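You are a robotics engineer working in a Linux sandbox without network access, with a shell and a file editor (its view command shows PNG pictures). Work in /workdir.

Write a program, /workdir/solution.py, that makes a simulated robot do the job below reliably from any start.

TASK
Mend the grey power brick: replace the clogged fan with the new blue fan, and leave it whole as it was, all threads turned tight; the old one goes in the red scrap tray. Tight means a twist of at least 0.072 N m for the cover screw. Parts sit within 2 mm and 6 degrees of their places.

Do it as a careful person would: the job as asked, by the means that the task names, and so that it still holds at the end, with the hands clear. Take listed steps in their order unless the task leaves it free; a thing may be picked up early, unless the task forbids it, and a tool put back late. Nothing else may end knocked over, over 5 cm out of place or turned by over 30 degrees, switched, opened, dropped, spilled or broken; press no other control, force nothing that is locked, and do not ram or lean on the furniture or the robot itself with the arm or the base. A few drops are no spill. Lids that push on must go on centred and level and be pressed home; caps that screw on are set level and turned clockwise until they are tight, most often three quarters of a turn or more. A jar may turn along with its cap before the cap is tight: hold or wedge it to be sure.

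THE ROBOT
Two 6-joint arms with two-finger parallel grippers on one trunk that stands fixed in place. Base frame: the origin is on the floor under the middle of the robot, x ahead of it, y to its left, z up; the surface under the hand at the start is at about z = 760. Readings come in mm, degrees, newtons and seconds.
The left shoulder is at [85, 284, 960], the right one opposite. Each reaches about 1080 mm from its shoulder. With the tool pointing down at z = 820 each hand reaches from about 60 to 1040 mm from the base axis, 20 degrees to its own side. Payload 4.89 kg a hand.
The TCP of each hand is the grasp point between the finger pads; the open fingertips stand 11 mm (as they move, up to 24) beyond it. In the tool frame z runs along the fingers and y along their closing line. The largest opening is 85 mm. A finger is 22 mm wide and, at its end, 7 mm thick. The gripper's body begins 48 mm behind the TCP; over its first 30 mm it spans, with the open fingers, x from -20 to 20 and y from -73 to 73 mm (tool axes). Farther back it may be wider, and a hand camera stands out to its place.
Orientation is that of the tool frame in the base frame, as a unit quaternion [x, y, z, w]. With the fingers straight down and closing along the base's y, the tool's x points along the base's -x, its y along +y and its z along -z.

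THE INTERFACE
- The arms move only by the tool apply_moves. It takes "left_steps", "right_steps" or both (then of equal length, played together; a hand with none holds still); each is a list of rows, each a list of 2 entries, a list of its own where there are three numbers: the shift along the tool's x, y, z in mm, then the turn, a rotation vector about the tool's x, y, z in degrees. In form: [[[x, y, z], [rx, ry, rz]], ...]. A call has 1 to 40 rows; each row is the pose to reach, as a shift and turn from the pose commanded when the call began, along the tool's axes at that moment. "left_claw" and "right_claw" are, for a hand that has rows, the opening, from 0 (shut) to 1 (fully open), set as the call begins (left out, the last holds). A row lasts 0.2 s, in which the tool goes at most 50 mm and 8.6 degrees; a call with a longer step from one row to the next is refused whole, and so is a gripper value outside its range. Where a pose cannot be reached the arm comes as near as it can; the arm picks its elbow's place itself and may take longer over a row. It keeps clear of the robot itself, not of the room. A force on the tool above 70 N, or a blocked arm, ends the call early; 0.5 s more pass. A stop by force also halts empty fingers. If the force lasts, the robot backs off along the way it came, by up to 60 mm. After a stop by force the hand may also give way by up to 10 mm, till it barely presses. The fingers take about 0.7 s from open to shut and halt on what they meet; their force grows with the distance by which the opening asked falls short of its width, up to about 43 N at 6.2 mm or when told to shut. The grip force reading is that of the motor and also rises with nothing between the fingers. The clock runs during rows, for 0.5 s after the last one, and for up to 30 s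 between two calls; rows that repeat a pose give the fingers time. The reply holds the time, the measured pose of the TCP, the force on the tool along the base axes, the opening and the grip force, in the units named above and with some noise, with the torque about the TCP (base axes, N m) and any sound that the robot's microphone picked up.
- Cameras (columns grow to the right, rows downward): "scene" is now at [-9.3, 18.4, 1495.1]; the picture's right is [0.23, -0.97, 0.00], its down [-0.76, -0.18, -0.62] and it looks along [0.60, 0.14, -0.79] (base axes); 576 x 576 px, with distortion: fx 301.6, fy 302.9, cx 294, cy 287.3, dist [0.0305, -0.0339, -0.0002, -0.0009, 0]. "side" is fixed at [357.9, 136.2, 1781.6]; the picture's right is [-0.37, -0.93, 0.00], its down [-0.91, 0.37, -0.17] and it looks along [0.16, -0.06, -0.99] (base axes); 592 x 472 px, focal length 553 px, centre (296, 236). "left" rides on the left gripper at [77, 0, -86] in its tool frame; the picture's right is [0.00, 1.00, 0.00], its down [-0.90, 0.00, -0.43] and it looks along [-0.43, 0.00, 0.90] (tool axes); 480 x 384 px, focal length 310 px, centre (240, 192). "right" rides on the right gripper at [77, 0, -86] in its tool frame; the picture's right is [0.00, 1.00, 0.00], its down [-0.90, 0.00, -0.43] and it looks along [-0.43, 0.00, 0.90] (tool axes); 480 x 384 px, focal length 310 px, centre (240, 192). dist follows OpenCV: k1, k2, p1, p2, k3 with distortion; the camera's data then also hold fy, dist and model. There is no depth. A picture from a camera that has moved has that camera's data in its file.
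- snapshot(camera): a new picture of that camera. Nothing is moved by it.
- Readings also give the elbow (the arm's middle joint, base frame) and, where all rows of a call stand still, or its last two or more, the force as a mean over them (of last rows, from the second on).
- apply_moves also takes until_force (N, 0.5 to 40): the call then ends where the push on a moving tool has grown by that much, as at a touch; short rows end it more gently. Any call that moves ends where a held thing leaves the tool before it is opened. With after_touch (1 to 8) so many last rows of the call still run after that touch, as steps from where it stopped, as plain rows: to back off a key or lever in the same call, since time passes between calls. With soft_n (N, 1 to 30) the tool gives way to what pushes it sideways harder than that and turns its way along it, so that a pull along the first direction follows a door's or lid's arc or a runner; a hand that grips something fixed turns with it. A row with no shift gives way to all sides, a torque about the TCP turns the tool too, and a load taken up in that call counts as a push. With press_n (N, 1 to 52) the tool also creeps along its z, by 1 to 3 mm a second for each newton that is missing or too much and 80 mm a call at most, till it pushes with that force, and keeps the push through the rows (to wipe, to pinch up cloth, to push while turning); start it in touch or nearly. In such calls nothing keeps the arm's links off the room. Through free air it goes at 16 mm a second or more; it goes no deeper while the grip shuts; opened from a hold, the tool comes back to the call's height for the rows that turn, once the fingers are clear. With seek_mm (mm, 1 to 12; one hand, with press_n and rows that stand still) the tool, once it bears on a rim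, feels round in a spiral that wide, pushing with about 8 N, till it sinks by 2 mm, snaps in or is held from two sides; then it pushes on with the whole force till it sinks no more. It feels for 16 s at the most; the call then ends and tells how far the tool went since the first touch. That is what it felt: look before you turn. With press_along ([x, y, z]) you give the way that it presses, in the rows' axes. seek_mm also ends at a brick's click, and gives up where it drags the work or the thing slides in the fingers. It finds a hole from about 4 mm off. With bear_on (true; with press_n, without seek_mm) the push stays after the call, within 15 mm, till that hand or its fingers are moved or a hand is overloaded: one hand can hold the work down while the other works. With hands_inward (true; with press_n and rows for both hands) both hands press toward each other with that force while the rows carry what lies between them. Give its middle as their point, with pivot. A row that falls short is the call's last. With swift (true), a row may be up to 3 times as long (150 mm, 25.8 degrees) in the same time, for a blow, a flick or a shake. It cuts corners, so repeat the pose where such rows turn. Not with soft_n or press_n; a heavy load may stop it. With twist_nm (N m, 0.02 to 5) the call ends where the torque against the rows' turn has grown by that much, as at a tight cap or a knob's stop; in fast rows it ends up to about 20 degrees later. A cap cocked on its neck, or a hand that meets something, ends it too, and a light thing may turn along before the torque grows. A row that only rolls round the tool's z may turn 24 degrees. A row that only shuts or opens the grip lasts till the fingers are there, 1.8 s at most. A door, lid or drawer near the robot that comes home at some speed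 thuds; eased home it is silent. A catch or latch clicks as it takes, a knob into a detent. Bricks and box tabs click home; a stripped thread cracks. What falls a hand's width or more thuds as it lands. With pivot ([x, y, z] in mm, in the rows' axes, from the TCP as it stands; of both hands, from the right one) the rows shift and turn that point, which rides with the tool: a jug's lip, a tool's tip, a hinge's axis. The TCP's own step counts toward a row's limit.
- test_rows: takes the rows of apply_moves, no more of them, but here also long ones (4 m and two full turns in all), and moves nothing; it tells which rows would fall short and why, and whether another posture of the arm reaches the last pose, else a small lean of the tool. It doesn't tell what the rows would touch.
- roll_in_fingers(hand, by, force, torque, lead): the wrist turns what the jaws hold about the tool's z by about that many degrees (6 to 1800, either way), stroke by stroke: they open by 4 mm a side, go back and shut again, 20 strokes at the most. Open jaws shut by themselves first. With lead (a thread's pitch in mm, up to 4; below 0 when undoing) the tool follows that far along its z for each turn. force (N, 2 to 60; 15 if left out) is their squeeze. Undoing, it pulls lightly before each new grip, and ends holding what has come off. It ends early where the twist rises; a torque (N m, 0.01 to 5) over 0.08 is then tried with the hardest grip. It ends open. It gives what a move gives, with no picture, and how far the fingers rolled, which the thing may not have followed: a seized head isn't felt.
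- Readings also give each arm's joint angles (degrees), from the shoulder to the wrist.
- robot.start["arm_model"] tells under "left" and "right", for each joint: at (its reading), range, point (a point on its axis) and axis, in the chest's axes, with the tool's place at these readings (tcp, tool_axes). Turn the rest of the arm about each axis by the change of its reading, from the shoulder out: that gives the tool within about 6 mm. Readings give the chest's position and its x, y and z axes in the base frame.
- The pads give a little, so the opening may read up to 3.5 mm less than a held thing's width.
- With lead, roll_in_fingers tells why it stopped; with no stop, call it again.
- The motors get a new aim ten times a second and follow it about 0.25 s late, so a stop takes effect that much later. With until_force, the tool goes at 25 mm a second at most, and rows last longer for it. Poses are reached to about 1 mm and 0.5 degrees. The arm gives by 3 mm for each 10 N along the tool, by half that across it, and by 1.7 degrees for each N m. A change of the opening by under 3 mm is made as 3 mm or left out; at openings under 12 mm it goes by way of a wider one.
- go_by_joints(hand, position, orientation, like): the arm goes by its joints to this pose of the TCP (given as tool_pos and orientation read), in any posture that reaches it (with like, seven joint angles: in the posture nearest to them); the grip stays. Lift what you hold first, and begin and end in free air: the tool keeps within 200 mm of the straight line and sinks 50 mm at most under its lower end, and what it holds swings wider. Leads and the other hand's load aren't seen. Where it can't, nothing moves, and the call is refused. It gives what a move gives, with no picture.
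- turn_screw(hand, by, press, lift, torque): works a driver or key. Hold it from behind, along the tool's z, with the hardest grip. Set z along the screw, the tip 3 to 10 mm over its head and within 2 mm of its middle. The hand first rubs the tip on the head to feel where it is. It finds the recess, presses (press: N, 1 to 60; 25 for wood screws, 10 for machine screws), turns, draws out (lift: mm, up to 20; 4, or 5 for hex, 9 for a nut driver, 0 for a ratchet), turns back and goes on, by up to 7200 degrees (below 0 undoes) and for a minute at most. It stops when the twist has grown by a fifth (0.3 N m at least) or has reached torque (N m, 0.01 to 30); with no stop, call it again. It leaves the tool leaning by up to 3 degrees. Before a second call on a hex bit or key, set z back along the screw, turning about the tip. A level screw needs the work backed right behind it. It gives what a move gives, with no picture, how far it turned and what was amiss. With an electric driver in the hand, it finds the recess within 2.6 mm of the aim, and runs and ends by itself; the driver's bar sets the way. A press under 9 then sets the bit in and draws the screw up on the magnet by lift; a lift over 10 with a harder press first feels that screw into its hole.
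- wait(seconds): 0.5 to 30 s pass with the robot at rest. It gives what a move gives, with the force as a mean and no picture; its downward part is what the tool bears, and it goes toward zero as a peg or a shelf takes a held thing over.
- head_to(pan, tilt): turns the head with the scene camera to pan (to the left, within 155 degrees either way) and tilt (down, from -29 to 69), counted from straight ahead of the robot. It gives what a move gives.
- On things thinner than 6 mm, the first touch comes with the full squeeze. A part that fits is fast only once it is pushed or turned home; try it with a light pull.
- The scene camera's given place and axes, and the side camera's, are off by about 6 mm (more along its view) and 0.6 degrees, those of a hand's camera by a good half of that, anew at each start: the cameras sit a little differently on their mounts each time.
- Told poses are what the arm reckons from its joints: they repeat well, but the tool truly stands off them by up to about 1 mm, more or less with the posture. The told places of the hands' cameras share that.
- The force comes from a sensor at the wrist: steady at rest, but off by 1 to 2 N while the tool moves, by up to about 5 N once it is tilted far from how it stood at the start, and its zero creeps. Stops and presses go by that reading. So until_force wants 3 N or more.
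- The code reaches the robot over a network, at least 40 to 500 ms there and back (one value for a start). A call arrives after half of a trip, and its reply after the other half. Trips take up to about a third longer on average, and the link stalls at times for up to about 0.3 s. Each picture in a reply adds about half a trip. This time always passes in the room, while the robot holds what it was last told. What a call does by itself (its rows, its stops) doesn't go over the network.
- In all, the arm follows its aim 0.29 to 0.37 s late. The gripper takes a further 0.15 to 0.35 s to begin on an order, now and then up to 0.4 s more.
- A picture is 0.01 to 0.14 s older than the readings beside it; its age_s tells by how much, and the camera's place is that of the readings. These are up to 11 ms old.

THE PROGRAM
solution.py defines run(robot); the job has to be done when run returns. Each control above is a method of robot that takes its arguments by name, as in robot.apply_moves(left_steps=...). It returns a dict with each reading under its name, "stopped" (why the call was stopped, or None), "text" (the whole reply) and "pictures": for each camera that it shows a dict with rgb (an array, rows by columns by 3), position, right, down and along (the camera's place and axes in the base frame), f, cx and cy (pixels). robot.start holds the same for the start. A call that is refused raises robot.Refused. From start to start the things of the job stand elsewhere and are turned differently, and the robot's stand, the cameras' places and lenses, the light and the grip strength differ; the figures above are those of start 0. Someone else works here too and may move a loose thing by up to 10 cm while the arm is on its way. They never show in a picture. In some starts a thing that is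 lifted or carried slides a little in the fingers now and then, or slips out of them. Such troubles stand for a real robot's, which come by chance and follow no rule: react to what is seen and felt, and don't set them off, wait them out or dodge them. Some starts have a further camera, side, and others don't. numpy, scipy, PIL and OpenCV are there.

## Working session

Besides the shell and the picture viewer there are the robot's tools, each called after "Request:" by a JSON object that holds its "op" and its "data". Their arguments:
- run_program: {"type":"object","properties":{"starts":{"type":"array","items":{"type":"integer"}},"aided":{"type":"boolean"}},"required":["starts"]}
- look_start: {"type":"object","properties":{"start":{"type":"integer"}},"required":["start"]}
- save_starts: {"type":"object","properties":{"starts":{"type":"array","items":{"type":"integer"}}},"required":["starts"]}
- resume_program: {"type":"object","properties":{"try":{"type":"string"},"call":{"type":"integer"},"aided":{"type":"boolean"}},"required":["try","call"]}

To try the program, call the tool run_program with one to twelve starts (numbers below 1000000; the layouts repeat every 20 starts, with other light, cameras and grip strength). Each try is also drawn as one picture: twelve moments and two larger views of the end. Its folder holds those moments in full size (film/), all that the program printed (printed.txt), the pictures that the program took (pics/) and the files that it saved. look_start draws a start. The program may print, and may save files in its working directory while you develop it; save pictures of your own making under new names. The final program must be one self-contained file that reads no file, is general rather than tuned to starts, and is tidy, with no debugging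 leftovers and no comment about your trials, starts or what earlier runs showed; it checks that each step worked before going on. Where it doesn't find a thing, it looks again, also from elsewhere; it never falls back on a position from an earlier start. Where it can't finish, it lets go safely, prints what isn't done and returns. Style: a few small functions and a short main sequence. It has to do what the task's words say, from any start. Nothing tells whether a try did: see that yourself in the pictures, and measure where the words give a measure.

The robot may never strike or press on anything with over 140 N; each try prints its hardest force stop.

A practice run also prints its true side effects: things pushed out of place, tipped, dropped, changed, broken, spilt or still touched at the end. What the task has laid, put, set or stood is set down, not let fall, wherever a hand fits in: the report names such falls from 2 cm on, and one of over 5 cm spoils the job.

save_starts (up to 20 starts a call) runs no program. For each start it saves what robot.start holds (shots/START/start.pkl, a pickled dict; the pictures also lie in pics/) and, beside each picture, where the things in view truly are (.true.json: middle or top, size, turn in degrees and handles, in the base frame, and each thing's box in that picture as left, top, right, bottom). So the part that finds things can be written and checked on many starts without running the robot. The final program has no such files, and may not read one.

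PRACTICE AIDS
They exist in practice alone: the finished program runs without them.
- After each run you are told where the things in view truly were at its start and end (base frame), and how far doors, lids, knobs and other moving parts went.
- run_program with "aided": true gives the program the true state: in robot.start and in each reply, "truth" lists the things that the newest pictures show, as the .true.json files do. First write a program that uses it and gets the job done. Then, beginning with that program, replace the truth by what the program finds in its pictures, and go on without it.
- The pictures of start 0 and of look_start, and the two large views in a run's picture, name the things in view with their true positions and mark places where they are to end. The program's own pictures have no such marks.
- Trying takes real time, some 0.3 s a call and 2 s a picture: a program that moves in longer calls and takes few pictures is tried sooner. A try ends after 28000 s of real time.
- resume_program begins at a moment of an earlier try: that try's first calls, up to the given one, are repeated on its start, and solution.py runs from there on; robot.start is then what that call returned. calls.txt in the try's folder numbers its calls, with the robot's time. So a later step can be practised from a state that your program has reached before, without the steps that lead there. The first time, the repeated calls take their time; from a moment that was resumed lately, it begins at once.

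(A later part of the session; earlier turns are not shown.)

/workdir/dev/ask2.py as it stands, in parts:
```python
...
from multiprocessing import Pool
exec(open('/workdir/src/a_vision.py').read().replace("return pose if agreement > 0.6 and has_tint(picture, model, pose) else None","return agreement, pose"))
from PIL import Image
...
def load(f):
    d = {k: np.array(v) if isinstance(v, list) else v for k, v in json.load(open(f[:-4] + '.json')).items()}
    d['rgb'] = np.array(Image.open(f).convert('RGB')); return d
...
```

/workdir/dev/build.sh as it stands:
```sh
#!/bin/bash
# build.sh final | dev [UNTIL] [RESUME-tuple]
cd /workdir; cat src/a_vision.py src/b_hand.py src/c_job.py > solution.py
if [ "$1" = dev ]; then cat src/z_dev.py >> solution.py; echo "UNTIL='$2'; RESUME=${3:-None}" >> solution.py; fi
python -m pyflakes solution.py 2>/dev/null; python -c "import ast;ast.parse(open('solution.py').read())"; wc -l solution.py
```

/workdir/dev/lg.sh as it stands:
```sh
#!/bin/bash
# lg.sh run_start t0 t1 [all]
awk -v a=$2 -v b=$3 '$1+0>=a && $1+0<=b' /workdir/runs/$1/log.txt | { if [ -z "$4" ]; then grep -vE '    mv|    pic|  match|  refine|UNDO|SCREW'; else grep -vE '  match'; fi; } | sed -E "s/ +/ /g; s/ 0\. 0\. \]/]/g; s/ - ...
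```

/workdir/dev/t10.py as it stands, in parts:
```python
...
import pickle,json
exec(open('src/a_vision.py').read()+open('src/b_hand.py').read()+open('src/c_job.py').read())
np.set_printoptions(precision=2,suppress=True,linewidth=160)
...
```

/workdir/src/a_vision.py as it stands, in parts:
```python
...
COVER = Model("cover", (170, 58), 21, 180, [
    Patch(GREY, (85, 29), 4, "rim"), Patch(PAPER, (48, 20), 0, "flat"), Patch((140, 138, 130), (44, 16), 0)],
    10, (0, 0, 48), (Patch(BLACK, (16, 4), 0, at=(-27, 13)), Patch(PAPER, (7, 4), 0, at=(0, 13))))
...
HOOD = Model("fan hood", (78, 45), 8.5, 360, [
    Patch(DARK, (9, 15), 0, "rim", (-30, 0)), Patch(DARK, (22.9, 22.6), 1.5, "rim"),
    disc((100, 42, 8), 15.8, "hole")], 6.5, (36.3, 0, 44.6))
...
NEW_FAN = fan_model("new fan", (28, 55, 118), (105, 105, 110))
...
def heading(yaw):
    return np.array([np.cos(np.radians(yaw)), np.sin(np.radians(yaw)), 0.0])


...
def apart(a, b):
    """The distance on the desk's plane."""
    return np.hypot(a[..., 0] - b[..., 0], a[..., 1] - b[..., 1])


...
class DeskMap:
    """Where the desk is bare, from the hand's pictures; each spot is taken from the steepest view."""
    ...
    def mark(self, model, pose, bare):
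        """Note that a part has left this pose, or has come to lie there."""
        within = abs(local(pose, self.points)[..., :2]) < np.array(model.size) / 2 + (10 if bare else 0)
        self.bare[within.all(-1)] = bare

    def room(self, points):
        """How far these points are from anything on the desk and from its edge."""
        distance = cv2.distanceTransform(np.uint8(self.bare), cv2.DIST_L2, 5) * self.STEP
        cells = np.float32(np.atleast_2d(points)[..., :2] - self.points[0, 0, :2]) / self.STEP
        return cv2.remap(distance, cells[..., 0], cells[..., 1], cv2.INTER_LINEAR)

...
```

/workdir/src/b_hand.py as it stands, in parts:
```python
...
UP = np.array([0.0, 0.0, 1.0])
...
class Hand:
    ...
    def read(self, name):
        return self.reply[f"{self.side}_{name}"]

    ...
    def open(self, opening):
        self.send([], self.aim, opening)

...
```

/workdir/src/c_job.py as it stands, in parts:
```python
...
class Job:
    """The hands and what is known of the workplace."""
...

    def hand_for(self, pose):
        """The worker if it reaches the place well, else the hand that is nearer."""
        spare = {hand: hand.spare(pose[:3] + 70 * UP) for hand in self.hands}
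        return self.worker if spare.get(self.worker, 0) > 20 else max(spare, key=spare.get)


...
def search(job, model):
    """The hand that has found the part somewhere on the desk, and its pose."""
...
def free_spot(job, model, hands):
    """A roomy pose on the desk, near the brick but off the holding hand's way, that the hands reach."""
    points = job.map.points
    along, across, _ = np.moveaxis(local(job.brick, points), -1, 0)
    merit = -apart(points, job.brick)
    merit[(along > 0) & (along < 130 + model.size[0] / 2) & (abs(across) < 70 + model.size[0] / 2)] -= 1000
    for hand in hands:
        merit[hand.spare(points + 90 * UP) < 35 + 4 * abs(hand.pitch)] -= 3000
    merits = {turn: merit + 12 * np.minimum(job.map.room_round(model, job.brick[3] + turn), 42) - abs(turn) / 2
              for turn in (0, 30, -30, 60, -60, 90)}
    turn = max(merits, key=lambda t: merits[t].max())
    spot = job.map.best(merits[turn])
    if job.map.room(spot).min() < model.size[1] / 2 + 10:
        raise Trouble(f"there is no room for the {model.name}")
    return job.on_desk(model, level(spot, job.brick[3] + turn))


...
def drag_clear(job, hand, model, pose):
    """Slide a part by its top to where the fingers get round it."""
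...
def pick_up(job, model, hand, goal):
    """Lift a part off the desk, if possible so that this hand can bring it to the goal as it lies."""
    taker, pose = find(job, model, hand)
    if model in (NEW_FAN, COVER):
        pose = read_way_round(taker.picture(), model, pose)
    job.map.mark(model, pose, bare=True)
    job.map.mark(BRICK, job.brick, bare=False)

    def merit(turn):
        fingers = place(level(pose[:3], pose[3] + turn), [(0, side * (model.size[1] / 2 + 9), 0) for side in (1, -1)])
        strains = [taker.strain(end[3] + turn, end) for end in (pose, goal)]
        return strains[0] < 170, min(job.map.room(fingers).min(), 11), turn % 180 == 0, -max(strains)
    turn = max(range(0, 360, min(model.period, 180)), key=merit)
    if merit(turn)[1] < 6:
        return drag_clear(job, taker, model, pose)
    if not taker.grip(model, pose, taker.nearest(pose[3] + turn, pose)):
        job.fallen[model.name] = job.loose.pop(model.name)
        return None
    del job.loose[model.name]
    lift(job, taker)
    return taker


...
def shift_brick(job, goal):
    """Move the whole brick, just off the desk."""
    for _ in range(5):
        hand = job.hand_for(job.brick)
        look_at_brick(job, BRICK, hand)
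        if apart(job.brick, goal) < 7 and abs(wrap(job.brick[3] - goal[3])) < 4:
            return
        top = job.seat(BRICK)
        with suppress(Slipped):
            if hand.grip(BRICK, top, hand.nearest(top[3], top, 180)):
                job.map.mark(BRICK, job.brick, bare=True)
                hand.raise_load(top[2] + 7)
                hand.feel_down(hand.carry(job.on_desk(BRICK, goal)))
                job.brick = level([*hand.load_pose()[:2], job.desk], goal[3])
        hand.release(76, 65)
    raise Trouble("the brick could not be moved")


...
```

```bash
cd /workdir; grep -h -E 'SCRAMBLE |WORKER' runs/069_*/log.txt | sed -E 's/ +/ /g' | cut -c1-130; echo; W=170 dev/lg.sh 069_start3005 540 640 | grep -v feel_down | head -24; echo ...; W=210 dev/lg.sh 069_start3018 965 990 all | grep -v refine | tail -12
```

```text
 42.0 #37 SCRAMBLE [759.57 216.61 760. 223.4 0. 0. ] [751.57 324.61 760. ] 267.356218502958
 115.0 #93 WORKER left [752.13 325.06 760. 267.57 0. 0. ]
 57.0 #40 SCRAMBLE [601.23 -94.5 760. 226.37 0. 0. ] [693.23 -10.5 760. ] 139.83498079440744
 164.1 #111 WORKER right [693.06 -10.55 760. 139.99 0. 0. ]
 44.8 #36 SCRAMBLE [688.1 76.14 760. 214.29 0. 0. ] [764.1 240.14 760. ] 121.00084889385369
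 118.9 #91 WORKER right [763.9 240.63 760. 120.71 0. 0. ]
 47.5 #37 SCRAMBLE [696.43 203.95 760. 205.02 0. 0. ] [788.43 367.95 760. ] 286.4119300638914
 127.1 #92 WORKER left [788.08 368.88 760. -73.28 0. 0. ]
 46.0 #38 SCRAMBLE [670.14 67.93 760. 209.97 0. 0. ] [ 638.14 -116.07 760. ] 168.5429911177779
 124.9 #94 WORKER right [ 637.51 -116.45 760. 168.8 0. 0. ]
 35.9 #36 SCRAMBLE [849.66 194.58 760. 259.52 0. 0. ] [909.66 374.58 760. ] 195.348958814323
 101.4 #91 WORKER left [910.5 374.64 760. 195.95 0. 0. ]
 36.0 #36 SCRAMBLE [796.08 148.46 760. 203.47 0. 0. ] [900.08 276.46 760. ] 125.58538415211066
 100.4 #90 WORKER right [900.73 276.46 760. 125.5 0. 0. ]
 143.0 #110 WORKER left [361.97 652.83 760. -80.71 0. 0. ]

 546.8 #280 drag_clear (right new fan [449.66 19.13 769.82 225.55]) -> None
 546.8 #280 pick_up (new fan right [700.04 170.75 799.82 120.39]) -> None
 552.9 #284 locate (right open case [717.99 140.06 789.52 120.38]) -> [718.07 140.31 789.52 120.4]
 558.8 #288 locate (right new fan [451.9 16.63 769.82 225.55]) -> [451.63 17.84 769.82 225.37]
 558.8 #289 read_way_round (new fan [451.63 17.84 769.82 225.37]) -> [451.63 17.84 769.82 225.37]
 569.2 #294 drag_clear (right new fan [451.63 17.84 769.82 225.37]) -> None
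 569.2 #294 pick_up (new fan right [700.04 170.69 799.82 120.38]) -> None
 575.5 #298 locate (right open case [718.07 140.31 789.52 120.4]) -> [718.03 140.26 789.52 120.4]
 581.6 #302 locate (right new fan [451.9 16.63 769.82 225.37]) -> [452.44 16.93 769.82 225.39]
 581.6 #303 read_way_round (new fan [452.44 16.93 769.82 225.39]) -> [452.44 16.93 769.82 225.39]
 592.3 #308 drag_clear (right new fan [452.44 16.93 769.82 225.39]) -> None
 592.3 #308 pick_up (new fan right [700.11 170.93 799.82 120.4]) -> None
 598.6 #312 locate (right open case [718.03 140.26 789.52 120.4]) -> [717.97 140.35 789.52 120.39]
 604.5 #316 locate (right new fan [451.9 16.63 769.82 225.39]) -> [452.33 17.22 769.82 225.34]
 604.5 #317 read_way_round (new fan [452.33 17.22 769.82 225.34]) -> [452.33 17.22 769.82 225.34]
 614.8 #322 drag_clear (right new fan [452.33 17.22 769.82 225.34]) -> None
 614.8 #322 pick_up (new fan right [700.07 170.88 799.82 120.4]) -> None
 620.7 #326 locate (right open case [717.97 140.35 789.52 120.39]) -> [717.9 140.2 789.52 120.4]
 626.6 #330 locate (right new fan [451.9 16.63 769.82 225.34]) -> [452.33 17.01 769.82 225.37]
 626.6 #331 read_way_round (new fan [452.33 17.01 769.82 225.37]) -> [452.33 17.01 769.82 225.37]
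 636.8 #336 drag_clear (right new fan [452.33 17.01 769.82 225.37]) -> None
 636.8 #336 pick_up (new fan right [700.01 170.97 799.82 120.39]) -> None
...
 978.9 #456 mv l 3 {swift: 1} [201.3, 729.9, 1100.7] j7 -0.4 F [-0.6, 0.0, 0.4] Tz 0.01 op 72.9 gf 0.1 
 980.0 #457 mv r 8 [789.0, 148.1, 793.2] j7 85.6 F [1.3, 1.3, -5.2] Tz -0.01 op 58.1 gf 34.9 
 980.9 #458 mv r 6 [789.8, 149.4, 794.3] j7 85.6 F [1.3, 0.8, -4.4] Tz 0.0 op 58.1 gf 34.5 
 981.8 #459 mv r 6 [790.5, 150.2, 793.8] j7 85.6 F [1.6, 0.5, -4.9] Tz 0.01 op 58.1 gf 35.3 
 981.8 #459 carry (right [900.73 276.46 807.92 125.5]) RAISED Trouble(the right arm is blocked)
 981.8 #459 shift_brick ([900.73 276.46 760. 125.5]) RAISED Trouble(the right arm is blocked)
 981.8 #459 Traceback (most recent call last):
 984.4 #460 mv r 10 {until_force: 4} [789.8, 148.9, 788.1] j7 85.6 F [0.4, 1.6, -3.3] Tz -0.03 op 58.1 gf 34.8 STOP 10  force on the tool changed by as much as was asked; the commanded pose now 
 984.4 #460 feel_down (right 787.90) -> 0.20
 986.1 #461 mv r 3 {claw: 0.848} [789.0, 148.2, 807.9] j7 85.6 F [1.7, 1.5, 0.9] Tz -0.01 op 72.5 gf 0.1 
 987.9 #462 mv r 4 {swift: 1} [727.2, 100.1, 1049.6] j7 84.9 F [1.8, 1.5, 0.9] Tz 0.0 op 72.5 gf 0.0 
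 987.9 #462 ===== end wer brick [790.0, 149.0, 777.0] 124.0 0 | blue fan [771.0, 178.0, 795.0] 124.0 0 | ick cover [790.0, 149.0, 797.0] 124.0 0 | ver screw [849.0, 97.0, 799.0] -39.0 0 | ver screw [816.0, 74.0
```

```bash
cd /workdir && python - <<'E'
import json,glob,re
for r in ('069_start3010','069_start3001'):
    print(r, [f.split('/')[-1] for f in sorted(glob.glob(f'runs/{r}/pics/*'))[:4]])
    print(*[l[:40].strip() for l in open(f'runs/{r}/log.txt') if '=====' in l],sep=' | ')
E
```

```text
069_start3010 ['000_left.json', '000_left.png', '000_right.json', '000_right.png']
0.0 #0    ===== survey real 0 | 124.9 #94   ===== make_room real 135 we | 124.9 #94   ===== get_bearings real 135 | 153.9 #115  ===== undo_screws real 165 | 399.7 #196  ===== open_up real 619 wer | 475.5 #228  ===== scrap_old_fan real 72 | 511.1 #245  ===== fit_new_fan real 762 | 644.6 #327  ===== close_up real 885 wer | 712.6 #370  ===== tighten_screws real 9 | 1052.2 #464  ===== put_brick_back real 1 | 1055.7 #466  ===== end wer brick [636.0,
069_start3001 ['000_left.json', '000_left.png', '000_right.json', '000_right.png']
0.0 #0    ===== survey real 0 | 164.1 #111  ===== make_room real 140 we | 164.1 #111  ===== get_bearings real 140 | 194.9 #131  ===== undo_screws real 171 | 437.9 #207  ===== open_up real 569 wer | 523.4 #242  ===== scrap_old_fan real 67 | 558.6 #257  ===== fit_new_fan real 710 | 666.8 #319  ===== close_up real 814 wer | 904.9 #450  ===== tighten_screws real 1 | 1312.3 #558  ===== put_brick_back real 2 | 1315.8 #560  ===== end wer brick [680.0,
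```

```bash
cd /workdir && python - <<'E'
import re,ast,numpy as np,pickle
from PIL import Image, ImageDraw
for r in ('069_start3010','069_start3001'):
    print(r); last={}
    for l in open(f'runs/{r}/log.txt'):
        m=re.search(r'mv (\w) (\d+) (\{.*\})? ?(\[.*?\]) j7 (\S+) F (\[.*?\])',l)
        if m:
            p=np.array(eval(m[4])); F=np.array(eval(m[6]))
            t=float(l.split()[0])
            if np.hypot(*F[:2])>4.5 or (m[1]=='r' and p[0]>740 and t>130 and p[2]<1000 and r.endswith('10') and t>500 and t<560): print(' ',l.split()[0],m[1],m[2],m[3] or '',p,F)
d=pickle.load(open('runs/069_start3005/state_fit_new_fan.pkl','rb')); P=d['_map']['points']; b=d['_map']['bare']
im=Image.fromarray(np.uint8(b[::-1])*255).convert('RGB').resize((442,442),0); D=ImageDraw.Draw(im)
for x,y in ((450,20),(718,140)):
    u,v=(x-P[0,0,0])/2,442-(y-P[0,0,1])/2; D.ellipse((u-6,v-6,u+6,v+6),outline='red',width=2)
f=Image.open('runs/069_start3010/film.png').crop((0,0,1280,600)); o=Image.new('RGB',(1722,600)); o.paste(f,(0,0)); o.paste(im,(1280,0)); o.save('dev/m.png')
E
```

```text
069_start3010
  345.4 r 15 {'right_claw': 0.0} [ 707.  -152.1  834. ] [-4.6 -5.8  1. ]
  683.0 r 8 {'press_n': 24} [ 600.8 -110.1  826.9] [-5.6 -4.5 23.8]
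  794.0 r 7 {'swift': 1, 'right_claw': 0.176} [ 714.8 -112.6  845.8] [-4.  -4.6  0.5]
  795.3 r 2 {'until_force': 8} [ 715.9 -113.1  840. ] [-1.8 -7.   2.8]
  799.5 r 2 {'right_claw': 0.176} [ 715.5 -112.4  833.3] [ 0.6 -4.9  0.1]
069_start3001
  509.3 r 9  [ 732.5 -236.6  842.4] [0.5 5.  1.9]
  709.5 r 8 {'press_n': 24} [656.7  12.3 826.7] [-4.8 -3.4 23.5]
```

View /workdir/dev/m.png

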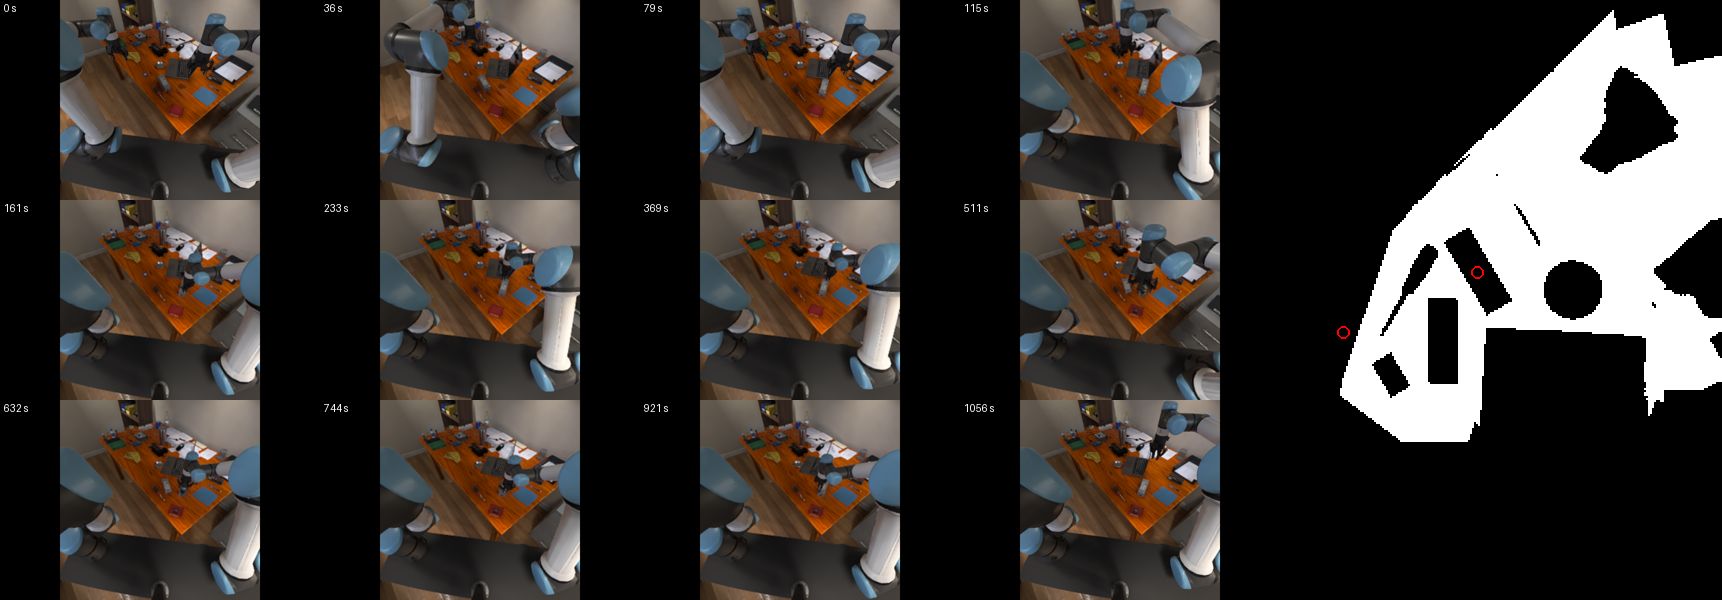

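```bash
cd /workdir && grep -c drag_clear runs/06[013]*/log.txt runs/045*/log.txt | grep -v ':0'; python - <<'E'
import json,glob,re,numpy as np
def lid(s):
    for f in glob.glob(f'shots/{s}/pics/*.true.json')+glob.glob(f'shots/{s}/*.true.json'):
        j=json.load(open(f)); j=j if isinstance(j,list) else j.get('things',j)
        T={t['name']:t for t in j}
        if 'laptop lid' in T and 'laptop power button' in T: return np.array(T['laptop lid']['centre'][:2]),np.array(T['laptop power button']['centre'][:2])
def dist(p,L):
    c,b=L; v=b-c; a=np.arctan2(v[1],v[0])+np.radians(177-153.4); u=np.array([np.cos(a),np.sin(a)])
    t=np.clip((p-c)@u,-160,160); return np.linalg.norm(p-c-t*u)
out={}
for d in sorted(glob.glob('runs/06[0139]_*')):
    s=int(d.split('start')[1]); L=lid(s%20)
    if L is None: out[d[5:]]=None; continue
    best=(1e9,)
    for l in open(d+'/log.txt'):
        m=re.search(r'mv (\w) (\d+) (\{.*\})? ?(\[.*?\]) j7',l)
        if m:
            p=np.array(eval(m[4]))
            if p[2]<960: best=min(best,(int(dist(p[:2],L)),m[1],int(p[2])))
    out[d[5:].replace('start','')]=best
print(sorted((v,k) for k,v in out.items() if v)[:16]); print([k for k,v in out.items() if not v])
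E
```

```text
runs/060_start115/log.txt:1
runs/061_start222/log.txt:1
[((13, 'r', 833), '069_3010'), ((76, 'l', 844), '060_115'), ((85, 'l', 832), '063_1489'), ((88, 'l', 845), '063_1510'), ((90, 'l', 833), '061_209'), ((92, 'l', 847), '060_110'), ((115, 'l', 832), '061_214'), ((184, 'l', 832), '061_212'), ((186, 'r', 845), '069_3018'), ((207, 'l', 834), '061_216'), ((209, 'l', 833), '061_218'), ((215, 'l', 835), '061_203'), ((218, 'l', 835), '063_1363'), ((225, 'l', 835), '063_1300'), ((226, 'l', 835), '060_100'), ((226, 'l', 835), '069_3000')]
['060_start102', '060_start104', '060_start108', '060_start113', '060_start117', '060_start119', '061_start201', '061_start205', '061_start207', '061_start222', '061_start239', '063_start1321', '063_start1342', '063_start1384', '063_start1405', '063_start1447', '063_start1468', '069_start3001', '069_start3005', '069_start3008', '069_start3013', '069_start3019']
```

```bash
cd /workdir && for r in 060_start115 063_start1489 063_start1510 061_start209 060_start110 061_start214; do echo "$r $(grep WORKER runs/$r/log.txt | head -1)"; grep -E 'free_spot|drag_clear' runs/$r/log.txt | sed -E 's/ +/ /g' | cut -c1-110; done; python - <<'E'
import pickle,numpy as np,cv2,re
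from PIL import Image, ImageDraw
R=['060_start115','063_start1489','063_start1510','061_start214','063_start1321','063_start1531','063_start1342','060_start119']
o=Image.new('RGB',(442*4,442*2))
for i,r in enumerate(R):
    d=pickle.load(open(f'runs/{r}/state_fit_new_fan.pkl','rb')); P=d['_map']['points']; b=d['_map']['bare']
    big=cv2.morphologyEx(np.uint8(~b),cv2.MORPH_OPEN,cv2.getStructuringElement(cv2.MORPH_ELLIPSE,(35,35)))
    im=Image.fromarray(np.uint8(np.where(b,255,np.where(big,110,0))[::-1])).convert('RGB').resize((442,442),0); D=ImageDraw.Draw(im); D.text((3,3),r,fill='yellow')
    for l in open(f'runs/{r}/log.txt'):
        m=re.search(r'free_spot.*-> \[(.*)\]',l)
        if m:
            x,y=np.array(m[1].split(),float)[:2]; u,v=(x-P[0,0,0])/2,442-(y-P[0,0,1])/2; D.ellipse((u-5,v-5,u+5,v+5),outline='red',width=2)
    o.paste(im,(i%4*442,i//4*442))
o.save('dev/m.png')
E
```

```text
060_start115 
 325.3 #141 free_spot (cover (left left)) -> [679.55 -59.56 781.02 279.99 0. 0. ]
 371.7 #160 free_spot (fan hood (left left)) -> [755.55 200.44 768.52 219.96 0. 0. ]
 444.4 #198 free_spot (new fan (left left)) -> [491.55 112.44 770.02 219.55 0. 0. ]
 565.4 #264 drag_clear (left cover [679.61 -59.32 781.02 279.26 0. 0. ]) -> None
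063_start1489 
 315.3 #144 free_spot (cover (left left)) -> [742.21 185.21 781.12 219.79 0. 0. ]
 361.6 #165 free_spot (fan hood (left left)) -> [ 654.21 -118.79 768.62 219.78 0. 0. ]
 483.2 #237 free_spot (fan hood (left left)) -> [ 654.21 -118.79 768.62 220.14 0. 0. ]
063_start1510 
 288.3 #138 free_spot (cover (left left)) -> [ 688.79 -108.82 780.82 270.27 0. 0. ]
 328.8 #157 free_spot (fan hood (left left)) -> [692.79 195.18 768.32 210.26 0. 0. ]
061_start209 
 336.4 #150 free_spot (cover (left left)) -> [737.91 189.96 780.92 218.83 0. 0. ]
 385.2 #171 free_spot (fan hood (left left)) -> [ 653.91 -114.04 768.42 218.84 0. 0. ]
060_start110 
 303.9 #140 free_spot (cover (left left)) -> [ 689.23 -104.42 781.42 271.36 0. 0. ]
 349.6 #159 free_spot (fan hood (left left)) -> [693.23 195.58 768.92 211.33 0. 0. ]
061_start214 
 316.2 #138 free_spot (cover (left left)) -> [818.11 164.86 780.52 311.63 0. 0. ]
 362.7 #157 free_spot (fan hood (left left)) -> [ 670.11 -127.14 768.02 221.65 0. 0. ]
```

View /workdir/dev/m.png

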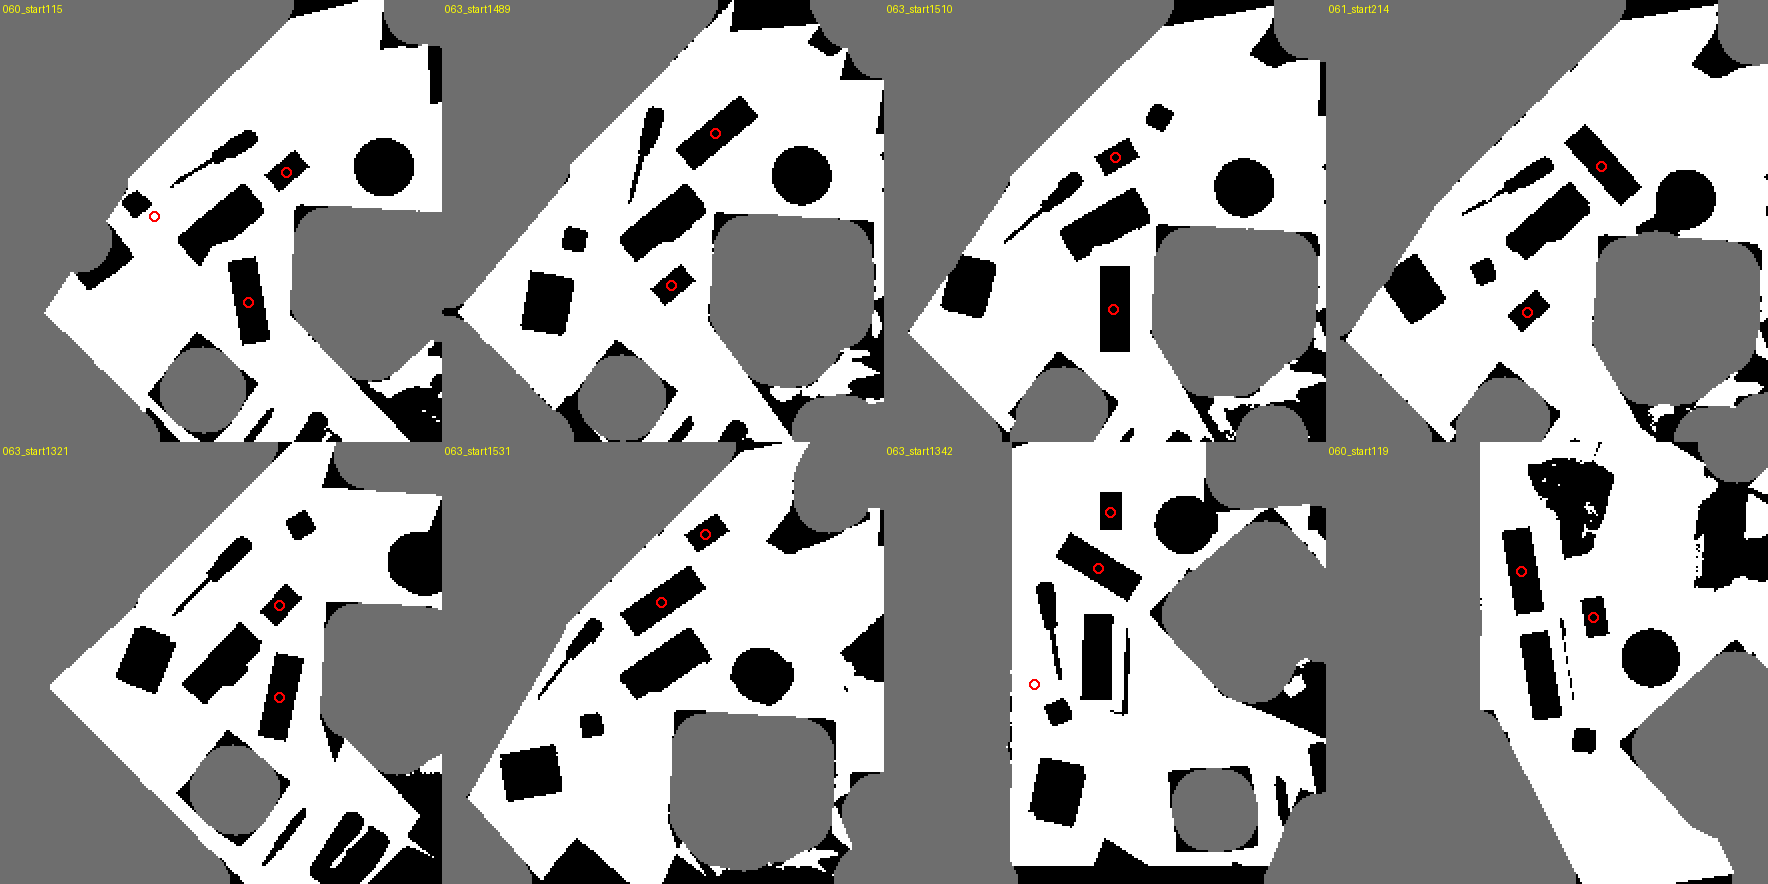

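```bash
cd /workdir && python - <<'E'
a=open('src/a_vision.py').read(); c=open('src/c_job.py').read()
def sub(s,x,y):
    assert s.count(x)==1,x; return s.replace(x,y)
a=sub(a,'''    def room(self, points):
        """How far these points are from anything on the desk and from its edge."""
        distance = cv2.distanceTransform(np.uint8(self.bare), cv2.DIST_L2, 5) * self.STEP
''','''    def room(self, points, wider_than=0):
        """How far these points are from the desk's edge and from anything on it of such a width."""
        brush = cv2.getStructuringElement(cv2.MORPH_ELLIPSE, (wider_than // self.STEP + 1,) * 2)
        bare = cv2.morphologyEx(np.uint8(self.bare), cv2.MORPH_CLOSE, brush)
        distance = cv2.distanceTransform(bare, cv2.DIST_L2, 5) * self.STEP
''')
c=sub(c,'''    merit = -apart(points, job.brick)
    merit[(along''','''    merit = 3 * np.minimum(job.map.room(points, 120), 125) - apart(points, job.brick)   # large things may be tall
    merit[(along''')
c=sub(c,'''    def hand_for(self, pose):
        """The worker if it reaches the place well, else the hand that is nearer."""
        spare = {hand: hand.spare(pose[:3] + 70 * UP) for hand in self.hands}
''','''    def hand_for(self, *poses):
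        """The worker if it reaches the places well, else the hand that is nearer."""
        spare = {hand: min(hand.spare(pose[:3] + 70 * UP) for pose in poses) for hand in self.hands}
''')
c=sub(c,"        hand = job.hand_for(job.brick)\n","        hand = job.hand_for(job.brick, goal)\n")
c=sub(c,'''    if merit(turn)[1] < 6:
        return drag_clear(job, taker, model, pose)
''','')
open('src/a_vision.py','w').write(a); open('src/c_job.py','w').write(c)
E
cat > dev/spots.py <<'E'
import pickle,glob,re,types
exec(''.join(open(f'/workdir/src/{f}.py').read() for f in ('a_vision','b_hand','c_job')))
from PIL import Image, ImageDraw
R={}
for d in sorted(glob.glob('/workdir/runs/06[013]_*')): R[int(d.split('start')[1])%20]=d
S=330; o=Image.new('RGB',(S*5,S*4))
for i,d in sorted(R.items()):
    st=pickle.load(open(d+'/state_open_up.pkl','rb')); job=Job(types.SimpleNamespace(start=st.pop('_start')))
    job.worker=job.hands[st.pop('_worker')=='right']; job.map=DeskMap([],np.zeros(3)); job.map.__dict__=st.pop('_map'); job.__dict__.update(st)
    base=job.map.bare.copy(); out=[]
    for m,hands in ((COVER,(job.worker,)),(HOOD,(job.worker,)),(NEW_FAN,job.hands)):
        job.worker.pitch=-15*(m is HOOD); p=free_spot(job,m,hands); out.append((round(float(apart(p,job.brick))),round(float(job.map.room(p[:3],120).min())),round(float(job.map.room(p[:3]).min()-m.size[1]/2)))); job.map.mark(m,p,False)
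    print(i,out)
    rgb=np.uint8(np.dstack([base,job.map.bare,job.map.bare])*255)[::-1]; im=Image.fromarray(rgb).resize((S,S),0); ImageDraw.Draw(im).text((3,3),str(i),fill='yellow'); o.paste(im,(i%5*S,i//5*S))
o.save('/workdir/dev/m.png')
E
python dev/spots.py
```

```text
0 [(153, 126, 43), (241, 123, 59), (332, 128, 45)]
1 [(115, 99, 34), (169, 127, 60), (168, 110, 43)]
2 [(181, 145, 67), (294, 196, 57), (183, 114, 19)]
3 [(168, 169, 53), (137, 105, 45), (257, 124, 43)]
4 [(157, 128, 45), (113, 76, 45), (157, 120, 25)]
5 [(158, 151, 46), (176, 134, 47), (188, 124, 44)]
6 [(168, 126, 50), (172, 132, 47), (259, 127, 44)]
7 [(164, 126, 46), (251, 128, 54), (272, 128, 43)]
8 [(152, 126, 45), (156, 124, 53), (255, 134, 42)]
9 [(208, 162, 84), (176, 124, 54), (119, 98, 42)]
10 [(227, 125, 53), (133, 126, 46), (141, 126, 45)]
11 [(149, 126, 43), (240, 156, 31), (93, 98, 33)]
12 [(159, 137, 43), (209, 124, 42), (307, 128, 43)]
13 [(161, 124, 47), (285, 92, 50), (121, 68, 42)]
14 [(157, 154, 44), (175, 124, 72), (234, 125, 44)]
15 [(218, 125, 66), (133, 126, 49), (159, 126, 45)]
16 [(171, 126, 53), (246, 128, 54), (148, 101, 42)]
17 [(162, 128, 44), (280, 120, 55), (126, 60, 36)]
18 [(141, 123, 45), (224, 128, 47), (307, 128, 43)]
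19 [(221, 165, 45), (185, 124, 42), (311, 107, 87)]
```

View /workdir/dev/m.png

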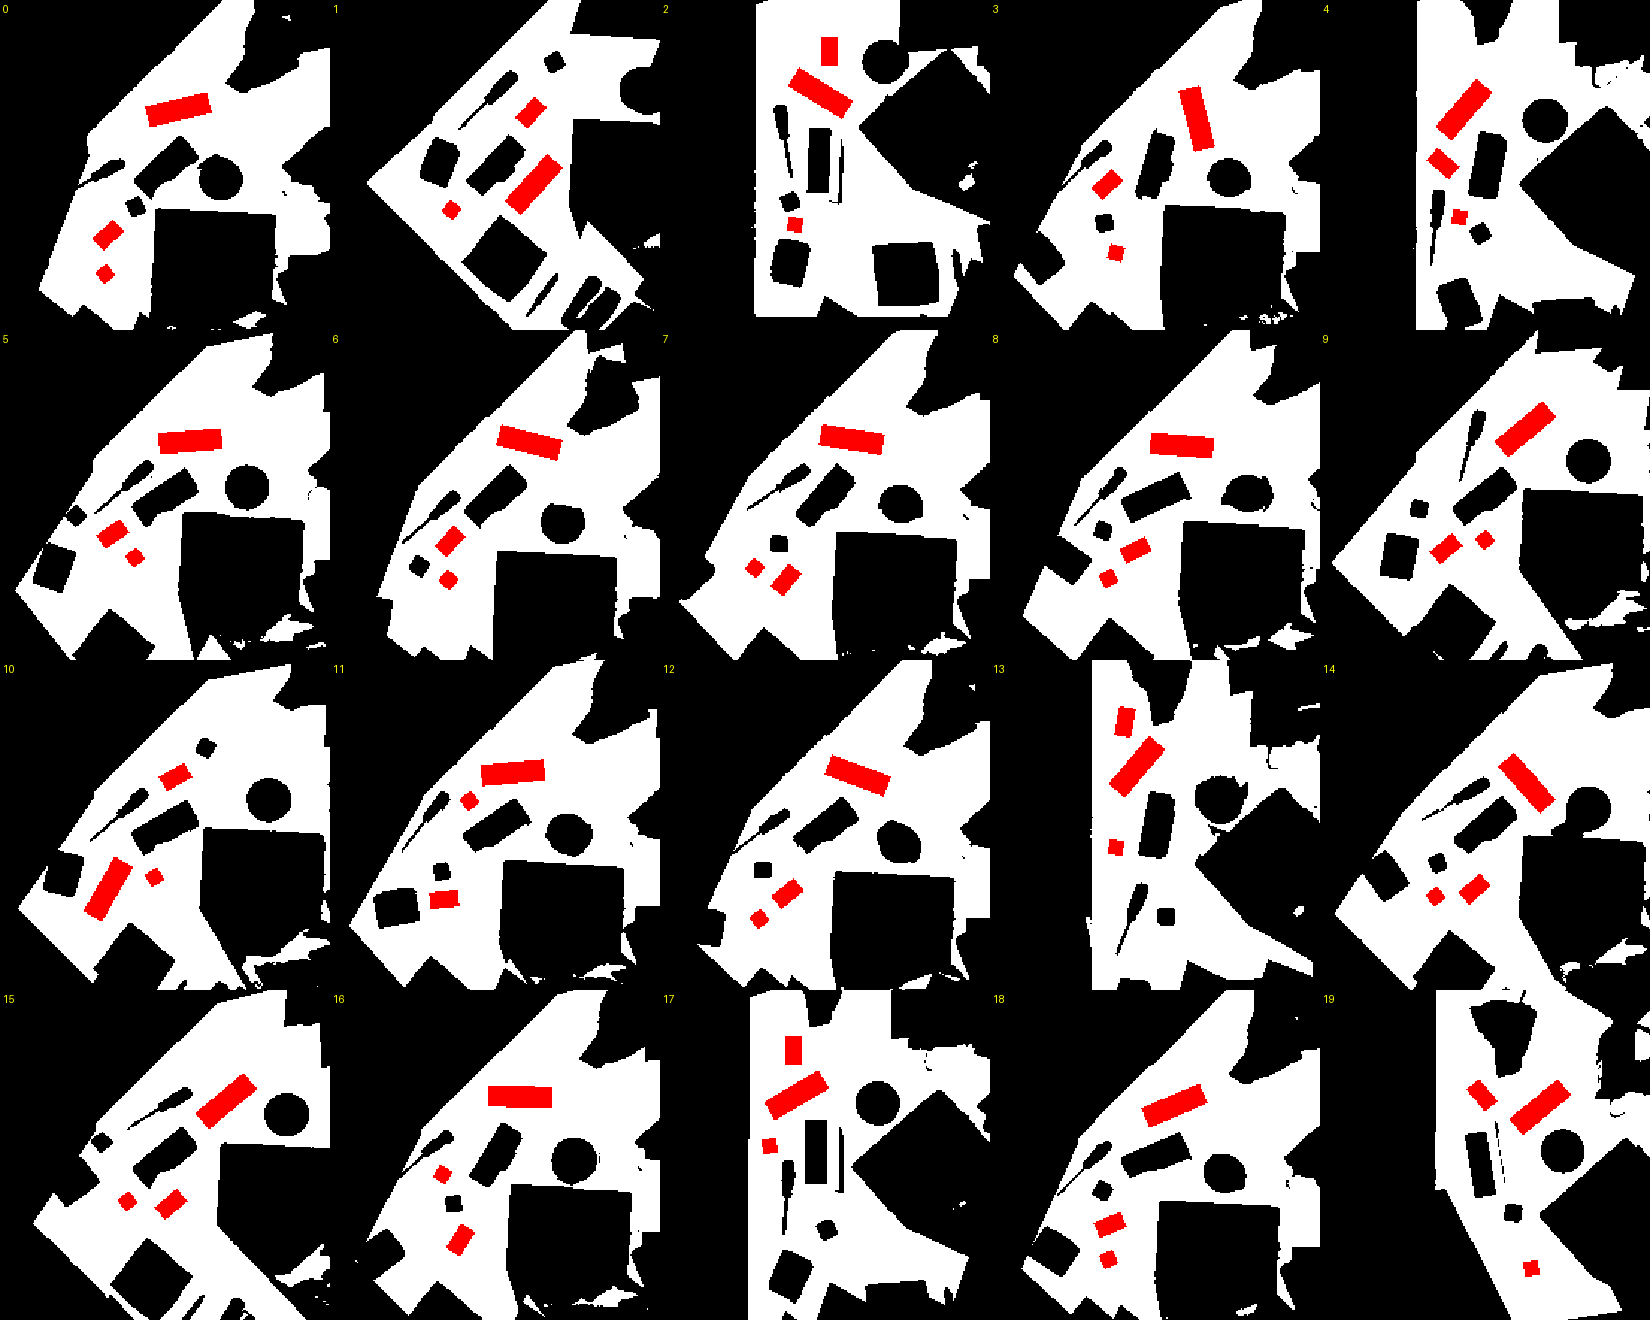

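```bash
cd /workdir && cat > dev/spots2.py <<'E'
import pickle,glob,re,types,json
src=''.join(open(f'/workdir/src/{f}.py').read() for f in ('a_vision','b_hand','c_job'))
exec(src.replace("3 * np.minimum(job.map.room(points, 120), 125)","WT * np.minimum(job.map.room(points, 120), CAP)"))
def lid(s):
    for f in glob.glob(f'/workdir/shots/{s}/pics/*.true.json'):
        j=json.load(open(f)); j=j if isinstance(j,list) else j.get('things',j)
        for t in j:
            if t['name']=='laptop lid' and t['centre'][0]<1000 and s!=19: return np.array(t['centre'][:2])
def dist(p,c):
    u=heading(177)[:2]; return np.linalg.norm(p-c-np.clip((p-c)@u,-160,160)*u)
R={}
for d in sorted(glob.glob('/workdir/runs/06[013]_*')): R[int(d.split('start')[1])%20]=d
for WT,CAP in ((0,0),(1.2,110),(1.5,105),(2,100),(2,110),(3,125)):
    D=[];C=[]
    for i,d in sorted(R.items()):
        st=pickle.load(open(d+'/state_open_up.pkl','rb')); job=Job(types.SimpleNamespace(start=st.pop('_start')))
        job.worker=job.hands[st.pop('_worker')=='right']; job.map=DeskMap([],np.zeros(3)); job.map.__dict__=st.pop('_map'); job.__dict__.update(st)
        for m in (COVER,HOOD):
            job.worker.pitch=-15*(m is HOOD); p=free_spot(job,m,(job.worker,)); job.map.mark(m,p,False); C.append(apart(p,job.brick))
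            if lid(i) is not None: D.append((int(dist(p[:2],lid(i))),i,m.name[-4:]))
    print(WT,CAP,'carry',np.mean(C[::2]).round(),np.mean(C[1::2]).round(),len(D),sorted(D)[:8])
E
python dev/spots2.py
```

```text
0 0 carry 150.0 177.0 26 [(96, 15, 'over'), (106, 10, 'over'), (127, 9, 'hood'), (155, 14, 'hood'), (158, 5, 'hood'), (224, 12, 'hood'), (237, 18, 'hood'), (303, 6, 'hood')]
1.2 110 carry 156.0 178.0 26 [(108, 10, 'over'), (126, 9, 'hood'), (144, 15, 'hood'), (155, 14, 'hood'), (156, 16, 'hood'), (172, 7, 'hood'), (218, 18, 'hood'), (226, 12, 'hood')]
1.5 105 carry 157.0 184.0 26 [(108, 10, 'over'), (125, 9, 'hood'), (144, 15, 'hood'), (155, 14, 'hood'), (156, 16, 'hood'), (159, 7, 'hood'), (219, 18, 'hood'), (224, 12, 'hood')]
2 100 carry 157.0 182.0 26 [(108, 10, 'over'), (125, 9, 'hood'), (143, 15, 'hood'), (155, 14, 'hood'), (156, 16, 'hood'), (204, 11, 'hood'), (219, 18, 'hood'), (224, 12, 'hood')]
2 110 carry 162.0 196.0 26 [(126, 9, 'hood'), (144, 15, 'hood'), (155, 14, 'hood'), (156, 16, 'hood'), (161, 7, 'hood'), (204, 11, 'hood'), (218, 18, 'hood'), (226, 12, 'hood')]
3 125 carry 170.0 200.0 26 [(145, 15, 'hood'), (155, 14, 'hood'), (156, 16, 'hood'), (171, 7, 'hood'), (204, 11, 'hood'), (210, 9, 'hood'), (215, 0, 'hood'), (221, 18, 'hood')]
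```

```bash
cd /workdir && python - <<'E'
c=open('src/c_job.py').read()
x='''    merit = 3 * np.minimum(job.map.room(points, 120), 125) - apart(points, job.brick)   # large things may be tall
'''
assert c.count(x)==1
c=c.replace(x,'''    from_large_things = job.map.room(points, wider_than=120)        # they may be tall
    merit = 2 * np.minimum(from_large_things, 110) - apart(points, job.brick)
''')
open('src/c_job.py','w').write(c)
E
dev/build.sh final; awk 'length>115' solution.py; grep -nE '\bopen\(|pickle|truth|_log|print\(' solution.py; cp solution.py dev/final_v2.py; md5sum solution.py
```

```text
1194 solution.py
        fingers = place(level(pose[:3], pose[3] + turn), [(0, side * (model.size[1] / 2 + 9), 0) for side in (1, -1)])
511:    def open(self, opening):
580:            self.open(0)
1092:        hand.open(15)
1193:        print(f"Stopped because {trouble}. Not done:", ", ".join(s.__name__.replace("_", " ") for s in to_do))
44b196fdff45769c9a812601b0e0b91e  solution.py
```

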